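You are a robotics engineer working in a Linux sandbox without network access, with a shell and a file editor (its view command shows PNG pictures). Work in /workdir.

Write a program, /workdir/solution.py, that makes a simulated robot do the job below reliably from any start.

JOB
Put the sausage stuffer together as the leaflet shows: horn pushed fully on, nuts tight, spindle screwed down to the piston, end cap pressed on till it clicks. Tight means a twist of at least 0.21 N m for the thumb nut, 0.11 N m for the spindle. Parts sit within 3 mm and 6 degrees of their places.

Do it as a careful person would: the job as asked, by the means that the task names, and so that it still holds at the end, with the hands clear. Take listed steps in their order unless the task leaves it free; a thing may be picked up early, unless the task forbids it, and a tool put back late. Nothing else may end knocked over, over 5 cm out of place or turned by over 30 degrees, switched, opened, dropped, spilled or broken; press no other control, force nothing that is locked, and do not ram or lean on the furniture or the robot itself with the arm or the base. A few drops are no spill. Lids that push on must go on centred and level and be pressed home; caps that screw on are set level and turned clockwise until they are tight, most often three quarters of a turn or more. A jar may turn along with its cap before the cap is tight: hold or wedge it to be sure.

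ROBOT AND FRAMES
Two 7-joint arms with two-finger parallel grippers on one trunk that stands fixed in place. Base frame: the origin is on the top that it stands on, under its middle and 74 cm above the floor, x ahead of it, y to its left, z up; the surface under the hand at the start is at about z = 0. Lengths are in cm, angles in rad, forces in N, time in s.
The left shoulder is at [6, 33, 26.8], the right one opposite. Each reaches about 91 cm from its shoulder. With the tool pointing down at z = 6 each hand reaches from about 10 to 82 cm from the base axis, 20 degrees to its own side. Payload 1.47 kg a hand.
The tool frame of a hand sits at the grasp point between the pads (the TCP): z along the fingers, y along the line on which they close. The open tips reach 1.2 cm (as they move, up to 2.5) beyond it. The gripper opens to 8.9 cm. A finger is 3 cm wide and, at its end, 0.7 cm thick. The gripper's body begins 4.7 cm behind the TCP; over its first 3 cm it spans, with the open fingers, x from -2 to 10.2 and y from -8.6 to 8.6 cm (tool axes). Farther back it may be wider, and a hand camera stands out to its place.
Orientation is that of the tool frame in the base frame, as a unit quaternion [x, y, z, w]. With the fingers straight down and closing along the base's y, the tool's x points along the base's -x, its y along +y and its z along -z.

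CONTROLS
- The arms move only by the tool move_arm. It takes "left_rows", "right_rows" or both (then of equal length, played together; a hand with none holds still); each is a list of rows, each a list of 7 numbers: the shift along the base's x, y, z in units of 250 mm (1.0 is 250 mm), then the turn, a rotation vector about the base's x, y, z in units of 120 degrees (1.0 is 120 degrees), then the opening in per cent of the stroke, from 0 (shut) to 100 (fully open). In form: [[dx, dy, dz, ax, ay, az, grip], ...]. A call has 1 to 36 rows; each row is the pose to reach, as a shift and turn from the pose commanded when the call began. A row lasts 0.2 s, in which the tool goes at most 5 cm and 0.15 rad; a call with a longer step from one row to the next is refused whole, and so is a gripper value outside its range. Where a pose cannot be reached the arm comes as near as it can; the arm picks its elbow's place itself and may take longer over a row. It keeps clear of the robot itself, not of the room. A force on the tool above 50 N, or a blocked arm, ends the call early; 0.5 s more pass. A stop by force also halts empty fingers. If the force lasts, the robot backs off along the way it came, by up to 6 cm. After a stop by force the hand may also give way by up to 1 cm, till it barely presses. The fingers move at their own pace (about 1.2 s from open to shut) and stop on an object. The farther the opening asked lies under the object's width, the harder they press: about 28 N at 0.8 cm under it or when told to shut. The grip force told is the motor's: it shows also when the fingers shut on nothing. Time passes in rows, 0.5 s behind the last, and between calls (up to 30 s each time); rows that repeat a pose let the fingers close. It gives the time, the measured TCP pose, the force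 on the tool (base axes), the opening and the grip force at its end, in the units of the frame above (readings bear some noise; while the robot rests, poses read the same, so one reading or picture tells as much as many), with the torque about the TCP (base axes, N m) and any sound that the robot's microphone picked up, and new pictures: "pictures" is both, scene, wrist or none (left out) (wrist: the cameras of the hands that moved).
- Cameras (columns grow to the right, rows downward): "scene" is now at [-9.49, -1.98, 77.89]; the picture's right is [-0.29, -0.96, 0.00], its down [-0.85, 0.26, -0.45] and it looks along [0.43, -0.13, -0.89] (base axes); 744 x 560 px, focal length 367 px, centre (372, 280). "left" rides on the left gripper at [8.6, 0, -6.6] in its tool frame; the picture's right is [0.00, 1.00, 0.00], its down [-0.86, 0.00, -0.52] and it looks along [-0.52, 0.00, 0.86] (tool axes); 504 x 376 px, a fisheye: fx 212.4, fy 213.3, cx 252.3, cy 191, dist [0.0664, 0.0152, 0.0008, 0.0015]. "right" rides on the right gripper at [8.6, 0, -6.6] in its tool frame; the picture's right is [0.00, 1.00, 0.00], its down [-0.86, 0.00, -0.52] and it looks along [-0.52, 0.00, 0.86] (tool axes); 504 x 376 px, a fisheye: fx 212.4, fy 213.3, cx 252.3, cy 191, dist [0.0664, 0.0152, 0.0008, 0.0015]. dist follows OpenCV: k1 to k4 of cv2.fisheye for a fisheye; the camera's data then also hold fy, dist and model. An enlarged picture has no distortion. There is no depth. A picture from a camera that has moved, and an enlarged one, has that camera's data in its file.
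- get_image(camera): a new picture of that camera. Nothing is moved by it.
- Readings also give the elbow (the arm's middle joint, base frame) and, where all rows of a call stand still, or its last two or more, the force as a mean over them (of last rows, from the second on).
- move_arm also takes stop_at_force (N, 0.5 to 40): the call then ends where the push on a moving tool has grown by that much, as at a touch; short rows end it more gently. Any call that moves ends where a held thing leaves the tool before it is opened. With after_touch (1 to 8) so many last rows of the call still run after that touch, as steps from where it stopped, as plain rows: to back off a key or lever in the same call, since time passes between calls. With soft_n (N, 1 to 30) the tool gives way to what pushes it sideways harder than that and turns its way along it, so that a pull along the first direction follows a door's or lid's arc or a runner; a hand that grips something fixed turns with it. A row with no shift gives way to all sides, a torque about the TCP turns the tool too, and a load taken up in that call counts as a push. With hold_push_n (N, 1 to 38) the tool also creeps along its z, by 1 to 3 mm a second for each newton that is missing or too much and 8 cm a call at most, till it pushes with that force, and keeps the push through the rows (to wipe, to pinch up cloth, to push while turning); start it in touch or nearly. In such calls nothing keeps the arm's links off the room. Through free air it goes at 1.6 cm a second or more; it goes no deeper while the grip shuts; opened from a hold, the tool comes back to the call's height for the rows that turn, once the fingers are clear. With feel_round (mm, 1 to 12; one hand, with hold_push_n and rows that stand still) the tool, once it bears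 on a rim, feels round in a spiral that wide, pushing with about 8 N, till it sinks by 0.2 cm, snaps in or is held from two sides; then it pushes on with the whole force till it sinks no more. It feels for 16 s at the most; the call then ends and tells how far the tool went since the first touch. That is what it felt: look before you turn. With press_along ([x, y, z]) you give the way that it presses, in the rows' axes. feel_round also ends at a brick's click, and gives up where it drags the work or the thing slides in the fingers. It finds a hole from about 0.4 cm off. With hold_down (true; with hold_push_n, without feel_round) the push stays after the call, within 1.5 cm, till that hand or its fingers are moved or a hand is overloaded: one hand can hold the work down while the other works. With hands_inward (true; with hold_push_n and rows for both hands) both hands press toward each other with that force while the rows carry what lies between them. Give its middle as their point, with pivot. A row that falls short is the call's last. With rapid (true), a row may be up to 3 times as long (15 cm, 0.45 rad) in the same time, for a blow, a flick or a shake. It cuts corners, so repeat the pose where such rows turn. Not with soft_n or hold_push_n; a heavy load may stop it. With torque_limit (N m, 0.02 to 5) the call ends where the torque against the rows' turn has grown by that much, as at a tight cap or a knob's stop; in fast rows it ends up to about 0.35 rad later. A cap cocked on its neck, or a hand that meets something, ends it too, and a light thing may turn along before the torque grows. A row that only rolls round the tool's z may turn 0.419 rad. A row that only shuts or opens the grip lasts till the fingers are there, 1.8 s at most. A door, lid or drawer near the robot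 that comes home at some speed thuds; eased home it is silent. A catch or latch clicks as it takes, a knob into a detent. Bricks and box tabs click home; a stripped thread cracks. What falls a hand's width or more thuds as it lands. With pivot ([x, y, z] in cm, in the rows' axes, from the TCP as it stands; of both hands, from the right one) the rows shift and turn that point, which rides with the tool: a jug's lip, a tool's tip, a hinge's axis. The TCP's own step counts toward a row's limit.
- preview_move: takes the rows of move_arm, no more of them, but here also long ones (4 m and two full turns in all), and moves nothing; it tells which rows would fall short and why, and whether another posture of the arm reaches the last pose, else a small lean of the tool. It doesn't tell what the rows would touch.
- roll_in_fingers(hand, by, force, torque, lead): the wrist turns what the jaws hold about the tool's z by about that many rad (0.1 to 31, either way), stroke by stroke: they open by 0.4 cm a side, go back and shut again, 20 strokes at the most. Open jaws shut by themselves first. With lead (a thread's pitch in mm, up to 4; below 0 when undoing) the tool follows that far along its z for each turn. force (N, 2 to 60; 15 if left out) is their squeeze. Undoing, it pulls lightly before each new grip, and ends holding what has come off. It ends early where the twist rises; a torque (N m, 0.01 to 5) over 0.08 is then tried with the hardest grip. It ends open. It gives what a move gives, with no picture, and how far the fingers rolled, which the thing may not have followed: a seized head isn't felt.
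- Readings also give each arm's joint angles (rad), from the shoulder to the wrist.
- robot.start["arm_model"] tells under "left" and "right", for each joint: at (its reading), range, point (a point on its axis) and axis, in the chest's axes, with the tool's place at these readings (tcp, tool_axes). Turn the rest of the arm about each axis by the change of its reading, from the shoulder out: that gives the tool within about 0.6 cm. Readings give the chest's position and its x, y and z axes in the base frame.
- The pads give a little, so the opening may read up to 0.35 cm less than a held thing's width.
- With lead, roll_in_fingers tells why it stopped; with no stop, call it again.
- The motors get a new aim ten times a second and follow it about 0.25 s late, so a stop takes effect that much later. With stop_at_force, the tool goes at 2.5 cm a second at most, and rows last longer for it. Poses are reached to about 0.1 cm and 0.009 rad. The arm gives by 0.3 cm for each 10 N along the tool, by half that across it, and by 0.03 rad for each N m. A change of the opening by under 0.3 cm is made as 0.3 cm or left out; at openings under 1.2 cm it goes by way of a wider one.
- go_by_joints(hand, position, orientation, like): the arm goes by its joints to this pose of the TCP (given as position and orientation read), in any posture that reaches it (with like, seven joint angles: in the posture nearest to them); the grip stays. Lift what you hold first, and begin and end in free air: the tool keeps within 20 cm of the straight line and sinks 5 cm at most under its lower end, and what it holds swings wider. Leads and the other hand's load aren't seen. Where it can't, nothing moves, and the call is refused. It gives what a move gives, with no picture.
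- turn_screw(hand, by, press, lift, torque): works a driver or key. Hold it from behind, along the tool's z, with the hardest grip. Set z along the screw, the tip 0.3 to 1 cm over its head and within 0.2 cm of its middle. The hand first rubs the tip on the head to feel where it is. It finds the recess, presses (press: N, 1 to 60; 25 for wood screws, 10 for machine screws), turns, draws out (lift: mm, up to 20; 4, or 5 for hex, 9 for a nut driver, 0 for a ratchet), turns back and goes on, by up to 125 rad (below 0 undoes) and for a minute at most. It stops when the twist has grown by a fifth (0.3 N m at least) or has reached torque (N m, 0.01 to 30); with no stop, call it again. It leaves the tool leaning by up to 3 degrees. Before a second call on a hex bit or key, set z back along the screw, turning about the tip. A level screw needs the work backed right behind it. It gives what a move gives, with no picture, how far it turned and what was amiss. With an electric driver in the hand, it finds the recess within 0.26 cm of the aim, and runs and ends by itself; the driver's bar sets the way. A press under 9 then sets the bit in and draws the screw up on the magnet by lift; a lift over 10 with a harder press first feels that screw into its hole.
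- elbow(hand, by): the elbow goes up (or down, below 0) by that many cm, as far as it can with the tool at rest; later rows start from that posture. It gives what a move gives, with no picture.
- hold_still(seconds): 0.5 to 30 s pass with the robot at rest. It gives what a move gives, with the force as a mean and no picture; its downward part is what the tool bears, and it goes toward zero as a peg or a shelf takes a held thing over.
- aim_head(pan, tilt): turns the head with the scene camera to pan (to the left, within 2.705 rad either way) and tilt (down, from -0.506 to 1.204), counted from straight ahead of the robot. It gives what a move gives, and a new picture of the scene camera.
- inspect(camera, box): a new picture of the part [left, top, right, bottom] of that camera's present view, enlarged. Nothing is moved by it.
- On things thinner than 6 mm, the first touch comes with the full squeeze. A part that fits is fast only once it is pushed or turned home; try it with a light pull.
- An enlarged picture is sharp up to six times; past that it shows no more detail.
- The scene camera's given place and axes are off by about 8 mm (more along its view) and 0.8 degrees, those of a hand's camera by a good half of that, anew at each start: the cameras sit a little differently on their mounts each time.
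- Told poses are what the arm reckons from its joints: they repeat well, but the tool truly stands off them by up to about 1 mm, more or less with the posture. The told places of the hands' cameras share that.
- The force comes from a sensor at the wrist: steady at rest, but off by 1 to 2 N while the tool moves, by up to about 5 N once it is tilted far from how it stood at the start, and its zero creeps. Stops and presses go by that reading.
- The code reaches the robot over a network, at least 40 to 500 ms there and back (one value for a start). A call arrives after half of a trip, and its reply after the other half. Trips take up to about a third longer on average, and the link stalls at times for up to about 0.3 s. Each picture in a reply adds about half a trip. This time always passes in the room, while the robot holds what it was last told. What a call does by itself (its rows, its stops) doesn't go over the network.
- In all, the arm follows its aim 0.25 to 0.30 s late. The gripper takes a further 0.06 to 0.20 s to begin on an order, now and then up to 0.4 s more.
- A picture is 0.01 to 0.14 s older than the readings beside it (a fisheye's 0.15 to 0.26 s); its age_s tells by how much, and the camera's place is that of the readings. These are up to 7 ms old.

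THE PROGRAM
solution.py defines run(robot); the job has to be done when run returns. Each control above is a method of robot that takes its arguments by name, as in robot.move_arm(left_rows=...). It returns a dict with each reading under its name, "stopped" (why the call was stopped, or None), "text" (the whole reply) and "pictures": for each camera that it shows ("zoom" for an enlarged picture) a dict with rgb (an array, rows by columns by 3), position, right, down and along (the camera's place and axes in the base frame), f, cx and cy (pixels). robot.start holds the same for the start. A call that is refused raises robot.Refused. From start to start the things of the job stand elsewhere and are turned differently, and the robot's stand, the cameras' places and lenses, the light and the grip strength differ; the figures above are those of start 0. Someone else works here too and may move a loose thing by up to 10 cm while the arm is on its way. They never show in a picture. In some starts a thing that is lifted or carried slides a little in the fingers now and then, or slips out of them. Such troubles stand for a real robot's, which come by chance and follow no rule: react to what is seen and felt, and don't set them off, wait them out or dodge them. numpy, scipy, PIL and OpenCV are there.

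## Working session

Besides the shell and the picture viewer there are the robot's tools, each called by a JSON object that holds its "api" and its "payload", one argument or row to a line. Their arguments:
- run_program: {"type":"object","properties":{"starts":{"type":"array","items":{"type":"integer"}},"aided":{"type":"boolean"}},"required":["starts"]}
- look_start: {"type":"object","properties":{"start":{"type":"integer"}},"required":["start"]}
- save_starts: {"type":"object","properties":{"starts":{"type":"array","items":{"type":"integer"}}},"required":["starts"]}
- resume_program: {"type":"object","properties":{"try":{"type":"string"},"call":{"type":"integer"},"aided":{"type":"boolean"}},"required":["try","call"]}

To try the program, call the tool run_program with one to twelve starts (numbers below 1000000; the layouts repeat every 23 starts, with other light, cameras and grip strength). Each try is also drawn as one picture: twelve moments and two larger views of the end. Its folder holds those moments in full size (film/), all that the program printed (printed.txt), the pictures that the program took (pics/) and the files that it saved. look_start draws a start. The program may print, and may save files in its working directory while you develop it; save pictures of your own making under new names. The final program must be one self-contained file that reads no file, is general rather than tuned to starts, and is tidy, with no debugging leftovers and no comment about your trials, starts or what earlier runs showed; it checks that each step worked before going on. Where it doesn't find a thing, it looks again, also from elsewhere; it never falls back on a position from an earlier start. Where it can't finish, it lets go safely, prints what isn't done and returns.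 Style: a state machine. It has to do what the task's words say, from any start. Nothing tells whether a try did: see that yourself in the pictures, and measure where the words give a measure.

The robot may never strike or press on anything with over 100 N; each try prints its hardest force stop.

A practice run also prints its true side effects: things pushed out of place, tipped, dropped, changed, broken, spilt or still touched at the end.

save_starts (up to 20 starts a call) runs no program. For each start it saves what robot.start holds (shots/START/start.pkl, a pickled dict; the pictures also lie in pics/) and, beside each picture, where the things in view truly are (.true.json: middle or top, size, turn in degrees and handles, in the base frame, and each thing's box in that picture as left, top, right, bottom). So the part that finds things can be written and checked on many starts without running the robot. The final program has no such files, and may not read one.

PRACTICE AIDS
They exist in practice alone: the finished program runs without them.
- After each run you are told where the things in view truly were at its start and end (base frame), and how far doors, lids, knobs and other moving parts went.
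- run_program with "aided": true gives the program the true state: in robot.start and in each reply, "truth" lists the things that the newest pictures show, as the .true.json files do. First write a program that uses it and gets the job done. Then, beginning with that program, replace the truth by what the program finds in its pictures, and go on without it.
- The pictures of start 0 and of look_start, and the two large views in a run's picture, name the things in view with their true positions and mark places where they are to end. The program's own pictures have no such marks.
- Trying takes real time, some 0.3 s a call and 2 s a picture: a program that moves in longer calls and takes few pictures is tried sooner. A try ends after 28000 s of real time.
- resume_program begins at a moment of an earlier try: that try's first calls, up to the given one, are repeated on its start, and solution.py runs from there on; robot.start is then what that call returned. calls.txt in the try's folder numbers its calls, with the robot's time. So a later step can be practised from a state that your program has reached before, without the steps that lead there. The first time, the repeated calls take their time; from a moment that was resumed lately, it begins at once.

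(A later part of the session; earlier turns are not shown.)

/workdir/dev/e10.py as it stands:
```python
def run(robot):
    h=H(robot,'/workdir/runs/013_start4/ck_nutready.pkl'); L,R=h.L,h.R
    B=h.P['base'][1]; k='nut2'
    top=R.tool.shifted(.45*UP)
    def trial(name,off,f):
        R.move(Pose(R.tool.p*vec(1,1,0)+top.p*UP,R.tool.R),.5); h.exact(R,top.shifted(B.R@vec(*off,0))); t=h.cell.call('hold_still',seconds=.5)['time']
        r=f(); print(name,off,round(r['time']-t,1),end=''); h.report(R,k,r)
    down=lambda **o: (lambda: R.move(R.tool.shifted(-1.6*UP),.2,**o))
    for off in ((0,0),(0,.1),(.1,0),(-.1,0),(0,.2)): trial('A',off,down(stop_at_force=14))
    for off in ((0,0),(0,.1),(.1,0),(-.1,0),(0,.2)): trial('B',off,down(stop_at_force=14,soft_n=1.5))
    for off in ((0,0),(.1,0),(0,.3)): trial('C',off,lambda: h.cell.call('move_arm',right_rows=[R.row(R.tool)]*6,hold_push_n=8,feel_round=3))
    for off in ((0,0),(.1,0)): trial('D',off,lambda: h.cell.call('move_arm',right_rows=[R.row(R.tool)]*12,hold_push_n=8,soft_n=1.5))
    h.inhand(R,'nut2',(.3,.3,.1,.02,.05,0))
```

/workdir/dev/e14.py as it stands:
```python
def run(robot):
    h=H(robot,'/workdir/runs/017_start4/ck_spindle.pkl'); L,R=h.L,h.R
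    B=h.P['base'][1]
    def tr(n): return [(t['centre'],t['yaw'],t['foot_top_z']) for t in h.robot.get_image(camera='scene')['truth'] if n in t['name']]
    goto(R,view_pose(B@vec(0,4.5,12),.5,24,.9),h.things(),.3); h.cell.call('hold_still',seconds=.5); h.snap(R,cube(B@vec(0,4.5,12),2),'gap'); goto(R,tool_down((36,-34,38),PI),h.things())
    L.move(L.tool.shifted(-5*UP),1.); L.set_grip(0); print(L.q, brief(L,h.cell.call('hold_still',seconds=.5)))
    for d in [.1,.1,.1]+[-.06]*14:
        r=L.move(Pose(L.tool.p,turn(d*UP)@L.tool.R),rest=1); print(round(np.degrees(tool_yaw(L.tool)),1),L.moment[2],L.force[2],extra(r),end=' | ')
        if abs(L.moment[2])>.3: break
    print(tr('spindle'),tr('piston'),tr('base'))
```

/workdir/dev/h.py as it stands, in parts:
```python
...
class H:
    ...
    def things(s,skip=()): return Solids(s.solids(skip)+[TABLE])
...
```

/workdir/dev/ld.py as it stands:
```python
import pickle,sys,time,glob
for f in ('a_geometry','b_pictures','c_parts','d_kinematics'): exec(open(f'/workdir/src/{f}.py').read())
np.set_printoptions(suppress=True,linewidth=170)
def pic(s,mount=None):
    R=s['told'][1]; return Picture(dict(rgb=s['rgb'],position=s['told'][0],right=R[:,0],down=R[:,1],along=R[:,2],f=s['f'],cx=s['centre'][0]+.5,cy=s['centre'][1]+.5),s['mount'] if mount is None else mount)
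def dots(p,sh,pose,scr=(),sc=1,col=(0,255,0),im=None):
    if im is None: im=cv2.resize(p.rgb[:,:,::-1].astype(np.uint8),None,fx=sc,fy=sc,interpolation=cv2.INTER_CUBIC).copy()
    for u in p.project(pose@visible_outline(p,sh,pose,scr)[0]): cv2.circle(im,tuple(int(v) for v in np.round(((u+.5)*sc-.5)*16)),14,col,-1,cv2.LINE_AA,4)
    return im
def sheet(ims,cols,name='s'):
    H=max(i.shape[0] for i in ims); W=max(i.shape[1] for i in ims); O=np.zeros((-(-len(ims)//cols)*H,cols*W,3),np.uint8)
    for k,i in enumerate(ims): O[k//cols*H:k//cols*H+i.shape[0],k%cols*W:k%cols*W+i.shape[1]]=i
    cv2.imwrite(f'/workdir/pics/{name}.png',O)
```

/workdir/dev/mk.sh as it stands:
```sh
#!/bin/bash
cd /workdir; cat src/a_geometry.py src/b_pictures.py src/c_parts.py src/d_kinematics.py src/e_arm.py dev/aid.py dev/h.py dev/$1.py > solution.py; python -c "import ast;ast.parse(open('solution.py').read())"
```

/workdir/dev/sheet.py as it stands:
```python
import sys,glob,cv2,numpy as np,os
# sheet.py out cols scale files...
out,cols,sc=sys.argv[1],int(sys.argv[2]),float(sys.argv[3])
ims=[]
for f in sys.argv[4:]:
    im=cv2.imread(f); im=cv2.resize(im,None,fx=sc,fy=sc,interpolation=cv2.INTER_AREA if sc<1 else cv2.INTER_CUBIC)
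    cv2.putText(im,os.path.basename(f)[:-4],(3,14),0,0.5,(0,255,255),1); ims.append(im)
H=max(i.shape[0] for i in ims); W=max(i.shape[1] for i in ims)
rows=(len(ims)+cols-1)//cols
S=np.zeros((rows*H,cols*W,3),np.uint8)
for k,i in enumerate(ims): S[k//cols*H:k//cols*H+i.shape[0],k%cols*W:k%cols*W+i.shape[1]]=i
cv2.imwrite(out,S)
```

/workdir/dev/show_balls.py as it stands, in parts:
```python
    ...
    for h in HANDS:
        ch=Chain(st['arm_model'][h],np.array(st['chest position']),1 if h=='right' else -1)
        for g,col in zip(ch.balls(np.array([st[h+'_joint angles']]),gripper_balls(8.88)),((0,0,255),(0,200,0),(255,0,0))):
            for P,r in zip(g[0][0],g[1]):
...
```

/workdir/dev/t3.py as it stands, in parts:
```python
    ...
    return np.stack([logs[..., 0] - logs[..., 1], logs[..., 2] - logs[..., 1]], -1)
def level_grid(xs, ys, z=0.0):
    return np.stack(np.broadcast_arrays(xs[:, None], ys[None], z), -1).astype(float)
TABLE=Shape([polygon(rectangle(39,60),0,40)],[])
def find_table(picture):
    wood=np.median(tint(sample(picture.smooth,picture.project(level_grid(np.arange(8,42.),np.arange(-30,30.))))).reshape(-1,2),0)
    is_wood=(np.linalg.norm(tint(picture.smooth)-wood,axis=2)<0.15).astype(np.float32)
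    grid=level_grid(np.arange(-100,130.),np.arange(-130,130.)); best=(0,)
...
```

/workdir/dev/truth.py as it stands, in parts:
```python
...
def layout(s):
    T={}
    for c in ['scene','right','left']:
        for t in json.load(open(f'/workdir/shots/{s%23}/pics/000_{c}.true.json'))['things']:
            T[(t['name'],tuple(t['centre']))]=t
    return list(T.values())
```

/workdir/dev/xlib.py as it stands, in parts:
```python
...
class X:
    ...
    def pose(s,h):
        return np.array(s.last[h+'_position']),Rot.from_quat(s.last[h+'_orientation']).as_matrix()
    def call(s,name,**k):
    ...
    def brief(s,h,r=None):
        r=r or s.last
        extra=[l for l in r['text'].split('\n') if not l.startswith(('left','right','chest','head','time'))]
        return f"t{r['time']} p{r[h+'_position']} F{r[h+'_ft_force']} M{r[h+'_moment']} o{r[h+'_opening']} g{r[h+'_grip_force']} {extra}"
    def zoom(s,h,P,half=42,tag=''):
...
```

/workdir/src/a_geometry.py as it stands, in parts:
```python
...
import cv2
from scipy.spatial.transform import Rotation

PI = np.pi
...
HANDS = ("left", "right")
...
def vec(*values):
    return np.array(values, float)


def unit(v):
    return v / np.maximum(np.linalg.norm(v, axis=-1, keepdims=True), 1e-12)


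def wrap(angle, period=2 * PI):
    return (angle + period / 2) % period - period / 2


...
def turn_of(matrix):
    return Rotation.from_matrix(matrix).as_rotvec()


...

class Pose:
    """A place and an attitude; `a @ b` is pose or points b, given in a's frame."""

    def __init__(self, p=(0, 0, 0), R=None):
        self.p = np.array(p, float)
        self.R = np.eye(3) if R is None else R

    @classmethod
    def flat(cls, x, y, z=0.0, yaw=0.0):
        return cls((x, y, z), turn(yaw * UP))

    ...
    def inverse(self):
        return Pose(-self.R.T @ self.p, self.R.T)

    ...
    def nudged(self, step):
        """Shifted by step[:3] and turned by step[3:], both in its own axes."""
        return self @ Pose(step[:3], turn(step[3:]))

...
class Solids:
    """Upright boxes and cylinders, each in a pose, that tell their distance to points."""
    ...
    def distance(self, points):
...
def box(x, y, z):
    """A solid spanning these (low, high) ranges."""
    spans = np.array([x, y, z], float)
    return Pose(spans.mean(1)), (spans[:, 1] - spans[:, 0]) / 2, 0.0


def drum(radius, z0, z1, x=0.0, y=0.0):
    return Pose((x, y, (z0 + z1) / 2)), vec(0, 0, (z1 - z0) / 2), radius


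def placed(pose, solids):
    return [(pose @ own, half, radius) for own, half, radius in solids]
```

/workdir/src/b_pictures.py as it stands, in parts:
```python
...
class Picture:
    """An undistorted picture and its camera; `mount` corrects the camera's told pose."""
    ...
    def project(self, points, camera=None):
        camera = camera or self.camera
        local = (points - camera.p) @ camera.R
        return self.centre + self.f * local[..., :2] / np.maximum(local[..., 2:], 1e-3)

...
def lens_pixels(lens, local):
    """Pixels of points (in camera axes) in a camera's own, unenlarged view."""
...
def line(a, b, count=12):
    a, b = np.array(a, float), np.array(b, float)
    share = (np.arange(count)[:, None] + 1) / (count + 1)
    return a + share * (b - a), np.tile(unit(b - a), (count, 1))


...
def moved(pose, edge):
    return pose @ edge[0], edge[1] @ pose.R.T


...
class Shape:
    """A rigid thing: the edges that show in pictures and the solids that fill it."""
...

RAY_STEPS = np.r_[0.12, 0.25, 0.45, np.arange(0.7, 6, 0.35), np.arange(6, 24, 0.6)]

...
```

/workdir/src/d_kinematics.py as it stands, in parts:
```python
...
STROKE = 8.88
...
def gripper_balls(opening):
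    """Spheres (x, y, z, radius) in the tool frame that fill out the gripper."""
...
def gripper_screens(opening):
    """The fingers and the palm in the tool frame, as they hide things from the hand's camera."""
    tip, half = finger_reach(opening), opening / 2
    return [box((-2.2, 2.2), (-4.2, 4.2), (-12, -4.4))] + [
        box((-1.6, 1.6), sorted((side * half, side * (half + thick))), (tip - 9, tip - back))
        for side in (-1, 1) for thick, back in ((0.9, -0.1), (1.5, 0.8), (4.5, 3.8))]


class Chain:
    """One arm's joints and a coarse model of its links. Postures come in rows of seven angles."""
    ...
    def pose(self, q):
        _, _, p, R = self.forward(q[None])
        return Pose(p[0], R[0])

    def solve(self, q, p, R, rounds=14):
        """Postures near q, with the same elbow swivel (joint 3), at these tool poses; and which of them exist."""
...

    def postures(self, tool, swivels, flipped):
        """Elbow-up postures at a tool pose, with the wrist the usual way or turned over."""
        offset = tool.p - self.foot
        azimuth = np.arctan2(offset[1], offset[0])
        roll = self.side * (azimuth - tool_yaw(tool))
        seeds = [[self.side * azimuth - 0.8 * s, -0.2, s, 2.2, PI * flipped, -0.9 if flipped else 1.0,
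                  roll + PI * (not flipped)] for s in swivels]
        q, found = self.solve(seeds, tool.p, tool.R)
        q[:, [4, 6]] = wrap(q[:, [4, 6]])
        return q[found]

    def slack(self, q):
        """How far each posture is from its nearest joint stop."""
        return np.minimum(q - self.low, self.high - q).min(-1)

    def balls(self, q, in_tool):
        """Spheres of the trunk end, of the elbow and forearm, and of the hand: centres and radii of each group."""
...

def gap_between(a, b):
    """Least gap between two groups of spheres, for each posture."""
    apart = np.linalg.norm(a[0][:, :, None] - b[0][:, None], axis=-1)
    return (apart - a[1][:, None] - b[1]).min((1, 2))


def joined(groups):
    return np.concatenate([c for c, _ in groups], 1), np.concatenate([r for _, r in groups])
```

View /workdir/pics/s.png

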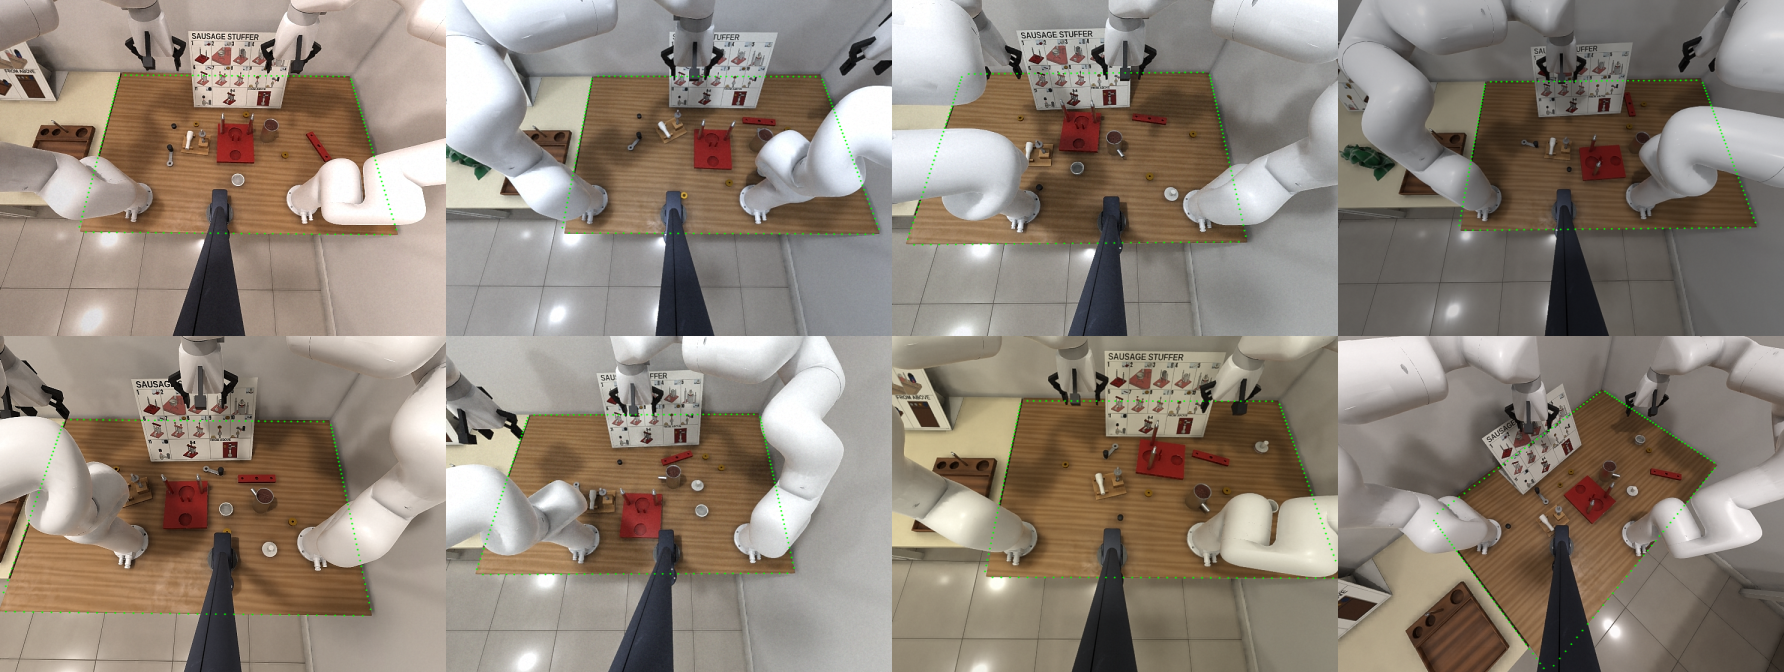

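```bash
cd /workdir; mkdir -p old; cp -r src old/src_v1; python - <<'E'
import re
s=open('src/d_kinematics.py').read()
a=s.index('    def postures(self'); b=s.index('    def slack(self')
s=s[:a]+'''    def postures(self, p, R, swivel):
        """Elbow-up postures at tool poses, each with its elbow swivel; and which of them exist."""
        wrist = p - 25 * R[:, :, 2] - self.foot
        azimuth = self.side * np.arctan2(wrist[:, 1], wrist[:, 0])
        seeds = np.tile(vec(0, -0.2, 0, 2.2, 0, 1.0, 0), (len(p), 1))
        seeds[:, 0], seeds[:, 2] = azimuth - 0.8 * swivel, swivel
        seeds[:, 6] = azimuth - self.side * np.arctan2(-R[:, 0, 1], R[:, 1, 1]) + PI
        q, found = self.solve(seeds, p, R)
        q[:, 6] = wrap(q[:, 6])
        return q, found

'''+s[b:]
a=s.index('def gap_between')
s=s[:a]+'''def gap_between(a, b):
    """Least gap between two groups of spheres, for each posture."""
    squares = (a[0] ** 2).sum(2)[:, :, None] + (b[0] ** 2).sum(2)[:, None] - 2 * a[0] @ b[0].transpose(0, 2, 1)
    return (np.sqrt(np.maximum(squares, 0)) - a[1][:, None] - b[1]).min((1, 2))


def joined(groups):
    return np.concatenate([c for c, _ in groups], 1), np.concatenate([r for _, r in groups])


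def screened(eye, points, spheres):
    """For each posture, which points lie behind its spheres as seen from the eye."""
    centres, radii = spheres[0] - eye, spheres[1]
    along = centres @ unit(points - eye).T
    aside = (centres ** 2).sum(2)[..., None] - along ** 2
    return ((aside < radii[:, None] ** 2) & (along > 0) & (along < np.linalg.norm(points - eye, axis=1))).any(1)
'''
open('src/d_kinematics.py','w').write(s)
E
cat > src/e_arm.py <<'E'


# ---------------------------------------------------------------------- arms

class Trouble(Exception):
    """A step did not go as planned."""


SWIVELS = vec(0.0, -0.35, 0.35, -0.7, 0.7, -1.1, 1.1)
MAST = [drum(4.2, 0, 62), drum(6.0, 0, 2), box((-16, 2), (-8, 8), (62, 90))]
CRUISE = 13.0
UNDER_CRUISE = box((-150, 150), (-150, 150), (-10, CRUISE - 2.5))
LEAST_SAFETY = 0.5


class Arm:
    """Readings, clearance and motion of one arm. A safety is a clearance in units of the one that is wanted."""

    def __init__(self, cell, name):
        start = cell.robot.start
        self.cell, self.name = cell, name
        self.chain = Chain(start["arm_model"][name], np.array(start["chest position"]), 1 if name == "right" else -1)
        self.read(start)
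        self.grip = self.opening
        self.load = np.zeros((0, 4))
        self.lens = start["pictures"][name]
        self.eye = self.tool.inverse() @ Picture(self.lens).told
        self.mount = np.zeros(6)

    def read(self, reply):
        def get(key):
            return np.array(reply[f"{self.name}_{key}"])
        self.tool = Pose(get("position"), Rotation.from_quat(get("orientation")).as_matrix())
        self.q, self.force = get("joint angles"), get("ft_force")
        self.opening, self.squeeze = float(get("opening")), float(get("grip_force"))

    @property
    def other(self):
        return self.cell.arms["left" if self.name == "right" else "right"]

    @property
    def camera(self):
        return (self.tool @ self.eye).nudged(self.mount)

    def in_tool(self):
        return np.concatenate([gripper_balls(self.opening), self.load])

    def body(self, q=None):
        return joined(self.chain.balls(self.q[None] if q is None else q, self.in_tool()))

    def column(self):
        """The part of the arm that no posture moves aside."""
        centres, radii = self.body()
        return centres[:, :6], radii[:6]

    def safety(self, q, in_tool, things, other, margin):
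        """How safe each posture is; the hand wants `margin` from the things."""
        near, middle, hand = self.chain.balls(q, in_tool)
        centres, radii = joined([(near[0][:, 5:], near[1][5:]), middle, hand])
        upper_arm, forearm = (middle[0][:, :2], middle[1][:2]), (middle[0][:, -2:], middle[1][-2:])
        return np.min([
            gap_between(hand, joined([near, upper_arm])) / 2.0,
            gap_between(forearm, near) / 1.0,
            gap_between((centres, radii), other) / 2.0,
            (self.cell.room.distance(centres) - radii).min(1) / 2.0,
            (things.distance(hand[0]) - hand[1]).min(1) / margin,
            (self.chain.slack(q) - 0.01) / 0.08], 0)

    def rate(self, ways, opening, solids, spin=False):
        """For each way (a few tool poses in a row) its cost and its best postures; no way through costs inf.
        With `spin`, the hand also has to be free to roll all round at the last pose."""
        def stacked(k):
            return (np.repeat([way[k].p for way in ways], len(SWIVELS), 0),
                    np.repeat([way[k].R for way in ways], len(SWIVELS), 0))

        q, found = self.chain.postures(*stacked(0), np.tile(SWIVELS, len(ways)))
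        postures = [q]
        for k in range(1, len(ways[0])):
            q, reached = self.chain.solve(q, *stacked(k), rounds=7)
            postures.append(q)
            found &= reached
        rolled = [np.c_[q[:, :6], np.full(len(q), roll)] for roll in np.linspace(-2.9, 2.9, 12)] if spin else []
        surroundings = gripper_balls(opening), Solids(solids), self.other.column(), 0.8
        safety = np.where(found, 1.5, 0.0)
        for q in postures[::-1] + rolled:
            alive = safety >= LEAST_SAFETY
            if alive.any():
                safety[alive] = np.minimum(safety[alive], self.safety(q[alive], *surroundings))
        cost = 10 * (1.5 - safety) + np.abs(postures[0][:, 2]) + 0.2 * np.abs(postures[0] - self.q).sum(1)
        cost = np.where(safety >= LEAST_SAFETY, cost, np.inf).reshape(len(ways), -1)
        best = cost.argmin(1) + np.arange(len(ways)) * len(SWIVELS)
        return cost.min(1), np.stack(postures, 1)[best]

    def parks(self):
        """Postures that hold the hand high over the arm's own foot."""
        return np.array([[azimuth, lean, 0, bend, 0, 2.0, self.q[6].clip(-2.8, 2.8)]
                         for azimuth in np.linspace(-2.8, 2.8, 17) for lean, bend in ((-0.9, 2.0), (-0.4, 1.0))])

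    def route(self, goal, solids):
        """A list of postures that leads to the goal, high over the table and clear of everything."""
        surroundings = self.in_tool(), Solids(solids + [UNDER_CRUISE]), self.other.body(), 2.5
        ends = np.array([self.q, goal])
        at_ends = self.safety(ends, *surroundings)

        def clear(q):
            wanted = at_ends - 0.15 + 0.7 * np.abs(q[:, None] - ends).max(2)
            return self.safety(q, *surroundings) >= np.minimum(wanted.min(1), 1.0)

        def passable(a, b):
            return clear(np.linspace(a, b, 2 + int(np.abs(b - a).max() / 0.03))).all()

        if passable(*ends):
            return ends
        dice = np.random.default_rng(self.cell.calls)
        shares = dice.uniform(-0.3, 1.3, (500, 3)).clip(0, 1)[:, [0, 1, 1, 1, 1, 1, 2]]
        bends = dice.normal(size=(500, 3)) * dice.uniform(0.05, 0.6, (500, 1))
        nodes = ends[0] + shares * (ends[1] - ends[0]) + bends @ vec([1, 0, 0, 0, 0, 0, 0], [0, 1, 0, 0, 0, -1, 0],
                                                                     [0, 0, 0, 1, 0, -1, 0])
        nodes = np.concatenate([ends, nodes[clear(nodes)][:250]])
        lengths = np.linalg.norm((nodes[:, None] - nodes) * vec(1, 1, 1, 1, 1, 1, 0.3), axis=2)
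        lengths += 0.3 * lengths ** 2 * (lengths > 1.5) + 0.25
        tried = set()
        for _ in range(600):
            before = dijkstra(lengths, indices=0, return_predecessors=True)[1]
            path = [1]
            while path[0] > 0:
                path.insert(0, before[path[0]])
            if path[0] < 0:
                break
            for a, b in zip(path, path[1:]):
                if (a, b) not in tried and not passable(nodes[a], nodes[b]):
                    lengths[a, b] = lengths[b, a] = 0
                    break
                tried.add((a, b))
            else:
                return nodes[path]
        raise Trouble(f"the {self.name} arm finds no clear route")

    def follow(self, route):
        """Goes through a route by joints, in legs short enough to be taken as they are planned."""
        for a, b in zip(route, route[1:]):
            change = np.abs(b - a)
            legs = int(np.ceil(max(change[:6].max() / 0.8, change[6] / 2.4))) if change.max() > 2e-3 else 0
            for q in np.linspace(a, b, legs + 1)[1:]:
                tool = self.chain.pose(q)
                reply = self.cell.call("go_by_joints", hand=self.name, position=tool.p.tolist(), like=q.tolist(),
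                                       orientation=Rotation.from_matrix(tool.R).as_quat().tolist())
                if reply["stopped"] or np.abs(self.q - q).max() > 0.5:
                    raise Trouble(f"the {self.name} arm left its route: {reply['stopped']}")

    def go(self, goal, solids):
        self.follow(self.route(goal, solids))

    def park(self, solids, other_postures=None):
        """Parks where the arm hides little of the table and leaves room for these postures of the other arm."""
        q = self.parks()
        safety = self.safety(q, self.in_tool(), Solids(solids), self.other.column(), 2.5)
        body = self.body(q)
        cost = 0.3 * np.abs(q - self.q).sum(1) + 10 * np.maximum(1.5 - safety, 0)
        if other_postures is None:
            cost += 20 * screened(self.cell.head, self.cell.spots, body).mean(1)
        else:
            centres, radii = self.other.body(other_postures)
            needed = centres.reshape(1, -1, 3), np.tile(radii, len(centres))
            cost += 3 * np.maximum(6 - gap_between((body[0][:, 6:], body[1][6:]), needed), 0)
        for index in np.argsort(cost)[:3]:
            try:
                route = self.route(q[index], solids)
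            except Trouble:
                continue
            if np.abs(q[index] - self.q).max() > 0.1:
                self.follow(route)
            return
        raise Trouble(f"the {self.name} arm cannot get out of the way")

    def rows(self, tool, step=3.0, rest=0):
        """The move_arm rows that lead straight to a pose, `step` cm a row, and stay there for `rest` rows."""
        shift, spin = tool.p - self.tool.p, turn_of(tool.R @ self.tool.R.T)
        count = min(int(np.ceil(max(1, np.linalg.norm(shift) / step, np.linalg.norm(spin) / 0.12))), 36 - rest)
        grip = float(np.clip(100 * self.grip / STROKE, 0, 100))
        return [[*(share * shift / 25).tolist(), *(share * spin / (2 * PI / 3)).tolist(), grip]
                for share in np.minimum(np.arange(1, count + rest + 1) / count, 1)]

    def move(self, tool, step=3.0, rest=0, **options):
        return self.cell.call("move_arm", **{f"{self.name}_rows": self.rows(tool, step, rest)}, **options)

    def settle_at(self, tool, step=2.0):
        """Goes to a pose as exactly as the arm can."""
        for _ in range(3):
            stopped = self.move(tool, step, rest=1)["stopped"]
            miss = np.abs(self.tool.p - tool.p).max()
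            if stopped or miss < 0.045:
                break
        if stopped or miss > 0.2:
            raise Trouble(f"the {self.name} hand is {miss:.1f} cm off its aim: {stopped}")

    def set_grip(self, opening):
        self.grip = opening
        self.move(self.tool)

    def look(self, points):
        """An enlarged picture of the hand's camera that takes in these points."""
        pixels = lens_pixels(self.lens, self.camera.inverse() @ points)
        size = np.array(self.lens["rgb"].shape[1::-1])
        low = np.clip(pixels.min(0) - 2, 0, size - 12)
        high = np.clip(pixels.max(0) + 2, low + 12, size)
        reply = self.cell.robot.inspect(camera=self.name, box=[int(v) for v in (*low, *high)])
        return Picture(reply["pictures"]["zoom"], self.mount)

    def screens(self):
        return placed(self.tool, gripper_screens(self.opening))


class Cell:
    """The robot with its two arms, and the table and walls around it."""

    def __init__(self, robot):
        self.robot, self.calls = robot, 0
        self.arms = {name: Arm(self, name) for name in HANDS}
        self.head = np.array(robot.start["pictures"]["scene"]["position"])
        self.table = self.room = self.spots = None

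    def call(self, control, **arguments):
        self.calls += 1
        try:
            reply = getattr(self.robot, control)(**arguments)
        except self.robot.Refused as refusal:
            raise Trouble(f"{control} was refused: {refusal}") from refusal
        for arm in self.arms.values():
            arm.read(reply)
        return reply

    def rest(self):
        """Lets the arms and the pictures catch up."""
        self.call("hold_still", seconds=0.5)

    def set_table(self, table):
        """Walls stand at the table's back and right, a counter with things on it at its left."""
        depth, width = TABLE_HALF
        self.table = table
        self.room = Solids(MAST + placed(table, [box((depth, 200), (-200, 200), (0, 300)),
                                                 box((-200, 200), (-200, -width), (0, 300))]))
        self.counter = placed(table, [box((-depth, depth), (width + 3, 200), (0, 26))])
        spots = table @ level_grid(np.arange(3 - depth, depth, 3.0), np.arange(3 - width, width, 3.0)).reshape(-1, 3)
        feet = [arm.chain.foot for arm in self.arms.values()] + [vec(0, 0, 0)]
        self.spots = spots[(spots[:, 0] > -3) & np.all([np.linalg.norm(spots - foot, axis=1) > 7 for foot in feet], 0)]
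E
python - <<'E'
s=open('/workdir/src/a_geometry.py').read()
s=s.replace("from scipy.spatial.transform import Rotation","from scipy.sparse.csgraph import dijkstra\nfrom scipy.spatial.transform import Rotation")
s=s.replace('''class Pose:
''','''def level_grid(xs, ys, z=0.0):
    return np.stack(np.broadcast_arrays(xs[:, None], ys[None], z), -1).astype(float)


class Pose:
''',1)
open('/workdir/src/a_geometry.py','w').write(s)
s=open('/workdir/src/b_pictures.py').read()
s=s.replace('''RAY_STEPS =''','''class Group(Shape):
    """Shapes in their poses, as one rigid thing; only edges within `radius` of its origin count."""

    def __init__(self, members, radius=np.inf):
        super().__init__([], [solid for shape, pose in members for solid in placed(pose, shape.solids)])
        self.members, self.radius = members, radius

    def outline(self, eye):
        edges = [moved(pose, shape.outline(pose.inverse() @ eye)) for shape, pose in self.members]
        points, tangents = (np.concatenate(both) for both in zip(*edges))
        near = np.linalg.norm(points, axis=1) < self.radius
        return points[near], tangents[near]


RAY_STEPS =''',1)
open('/workdir/src/b_pictures.py','w').write(s)
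E
cat > dev/t4.py <<'E'
exec(open('/workdir/dev/ld.py').read())
sys.path.insert(0,'dev'); from truth import layout
ims=[]
for s in (23,26,34,41):
    d=pickle.load(open(f'runs/021_start{s}/head.pkl','rb')); p=Picture(d['pans'][2])
    t=[t for t in layout(s) if t['name']=='leaflet'][0]; P=Pose.flat(*t['centre'][:2],0,np.radians(t['yaw']))
    c=[(-21,-9.65,0.1),(21,-9.65,.1),(21,3.8,26.5),(-21,3.8,26.5)]
    L=Shape([line(a,b,20) for a,b in zip(c,c[1:]+c[:1])],[])
    im=dots(p,L,P,sc=2); u=p.project(P@vec(0,0,13))*2; ims.append(im[max(0,int(u[1])-200):int(u[1])+200,max(0,int(u[0])-220):int(u[0])+220])
sheet(ims,4)
E
python dev/t4.py
```

```text
(no output)
```

View /workdir/pics/s.png

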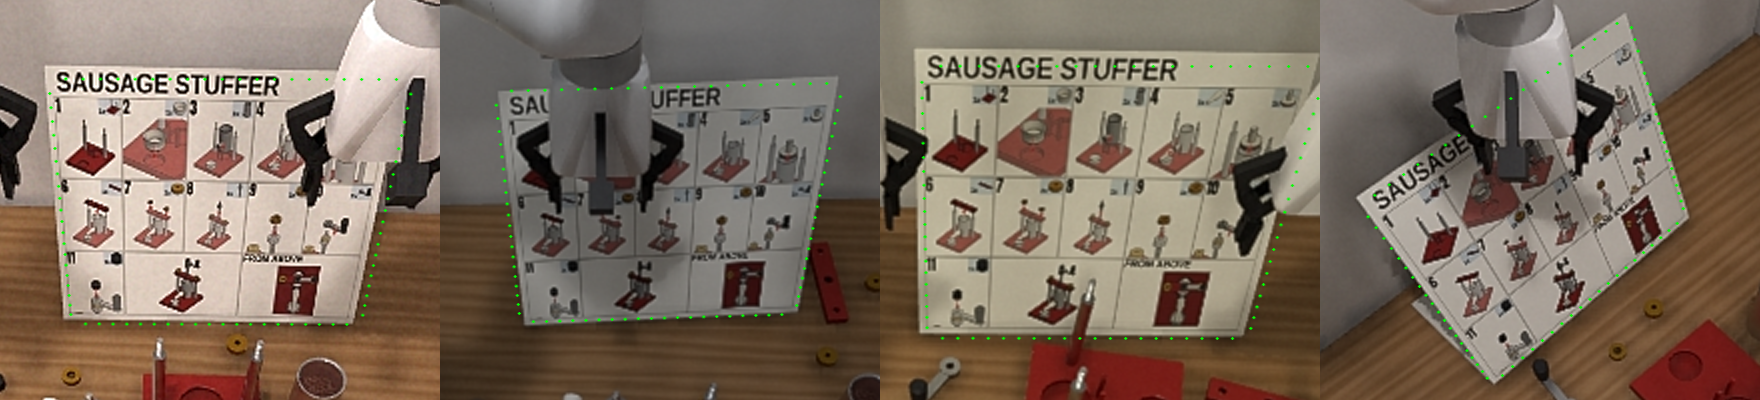

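```bash
cd /workdir; ls runs/016_start4/*.png runs/017_start4/*.png runs/019_start4/*.png; python dev/sheet.py pics/s.png 4 0.9 runs/016_start4/v*_tip.png runs/016_start4/v29[0-9]_spindle.png runs/017_start4/v3*_spindle.png runs/019_start4/v*_spindle.png runs/019_start4/v*_crank.png
```

```text
runs/016_start4/film.png
runs/016_start4/v263_cal504.png
runs/016_start4/v263_cal616.png
runs/016_start4/v263_cal920.png
runs/016_start4/v263_cal952.png
runs/016_start4/v278_cal568.png
runs/016_start4/v278_cal648.png
runs/016_start4/v278_cal760.png
runs/016_start4/v278_cal792.png
runs/016_start4/v283_spindle.png
runs/016_start4/v289_spindle.png
runs/016_start4/v290_tip.png
runs/016_start4/v293_spindle.png
runs/016_start4/v294_crossbar.png
runs/016_start4/v300_in.png
runs/017_start4/film.png
runs/017_start4/v317_spindle.png
runs/017_start4/v324_ring.png
runs/017_start4/v333_ring.png
runs/017_start4/v334_spindle.png
runs/017_start4/v340_in.png
runs/019_start4/film.png
runs/019_start4/v350_crank.png
runs/019_start4/v358_crank.png
runs/019_start4/v359_spindle.png
runs/019_start4/v363_in.png
runs/019_start4/v368_crank.png
```

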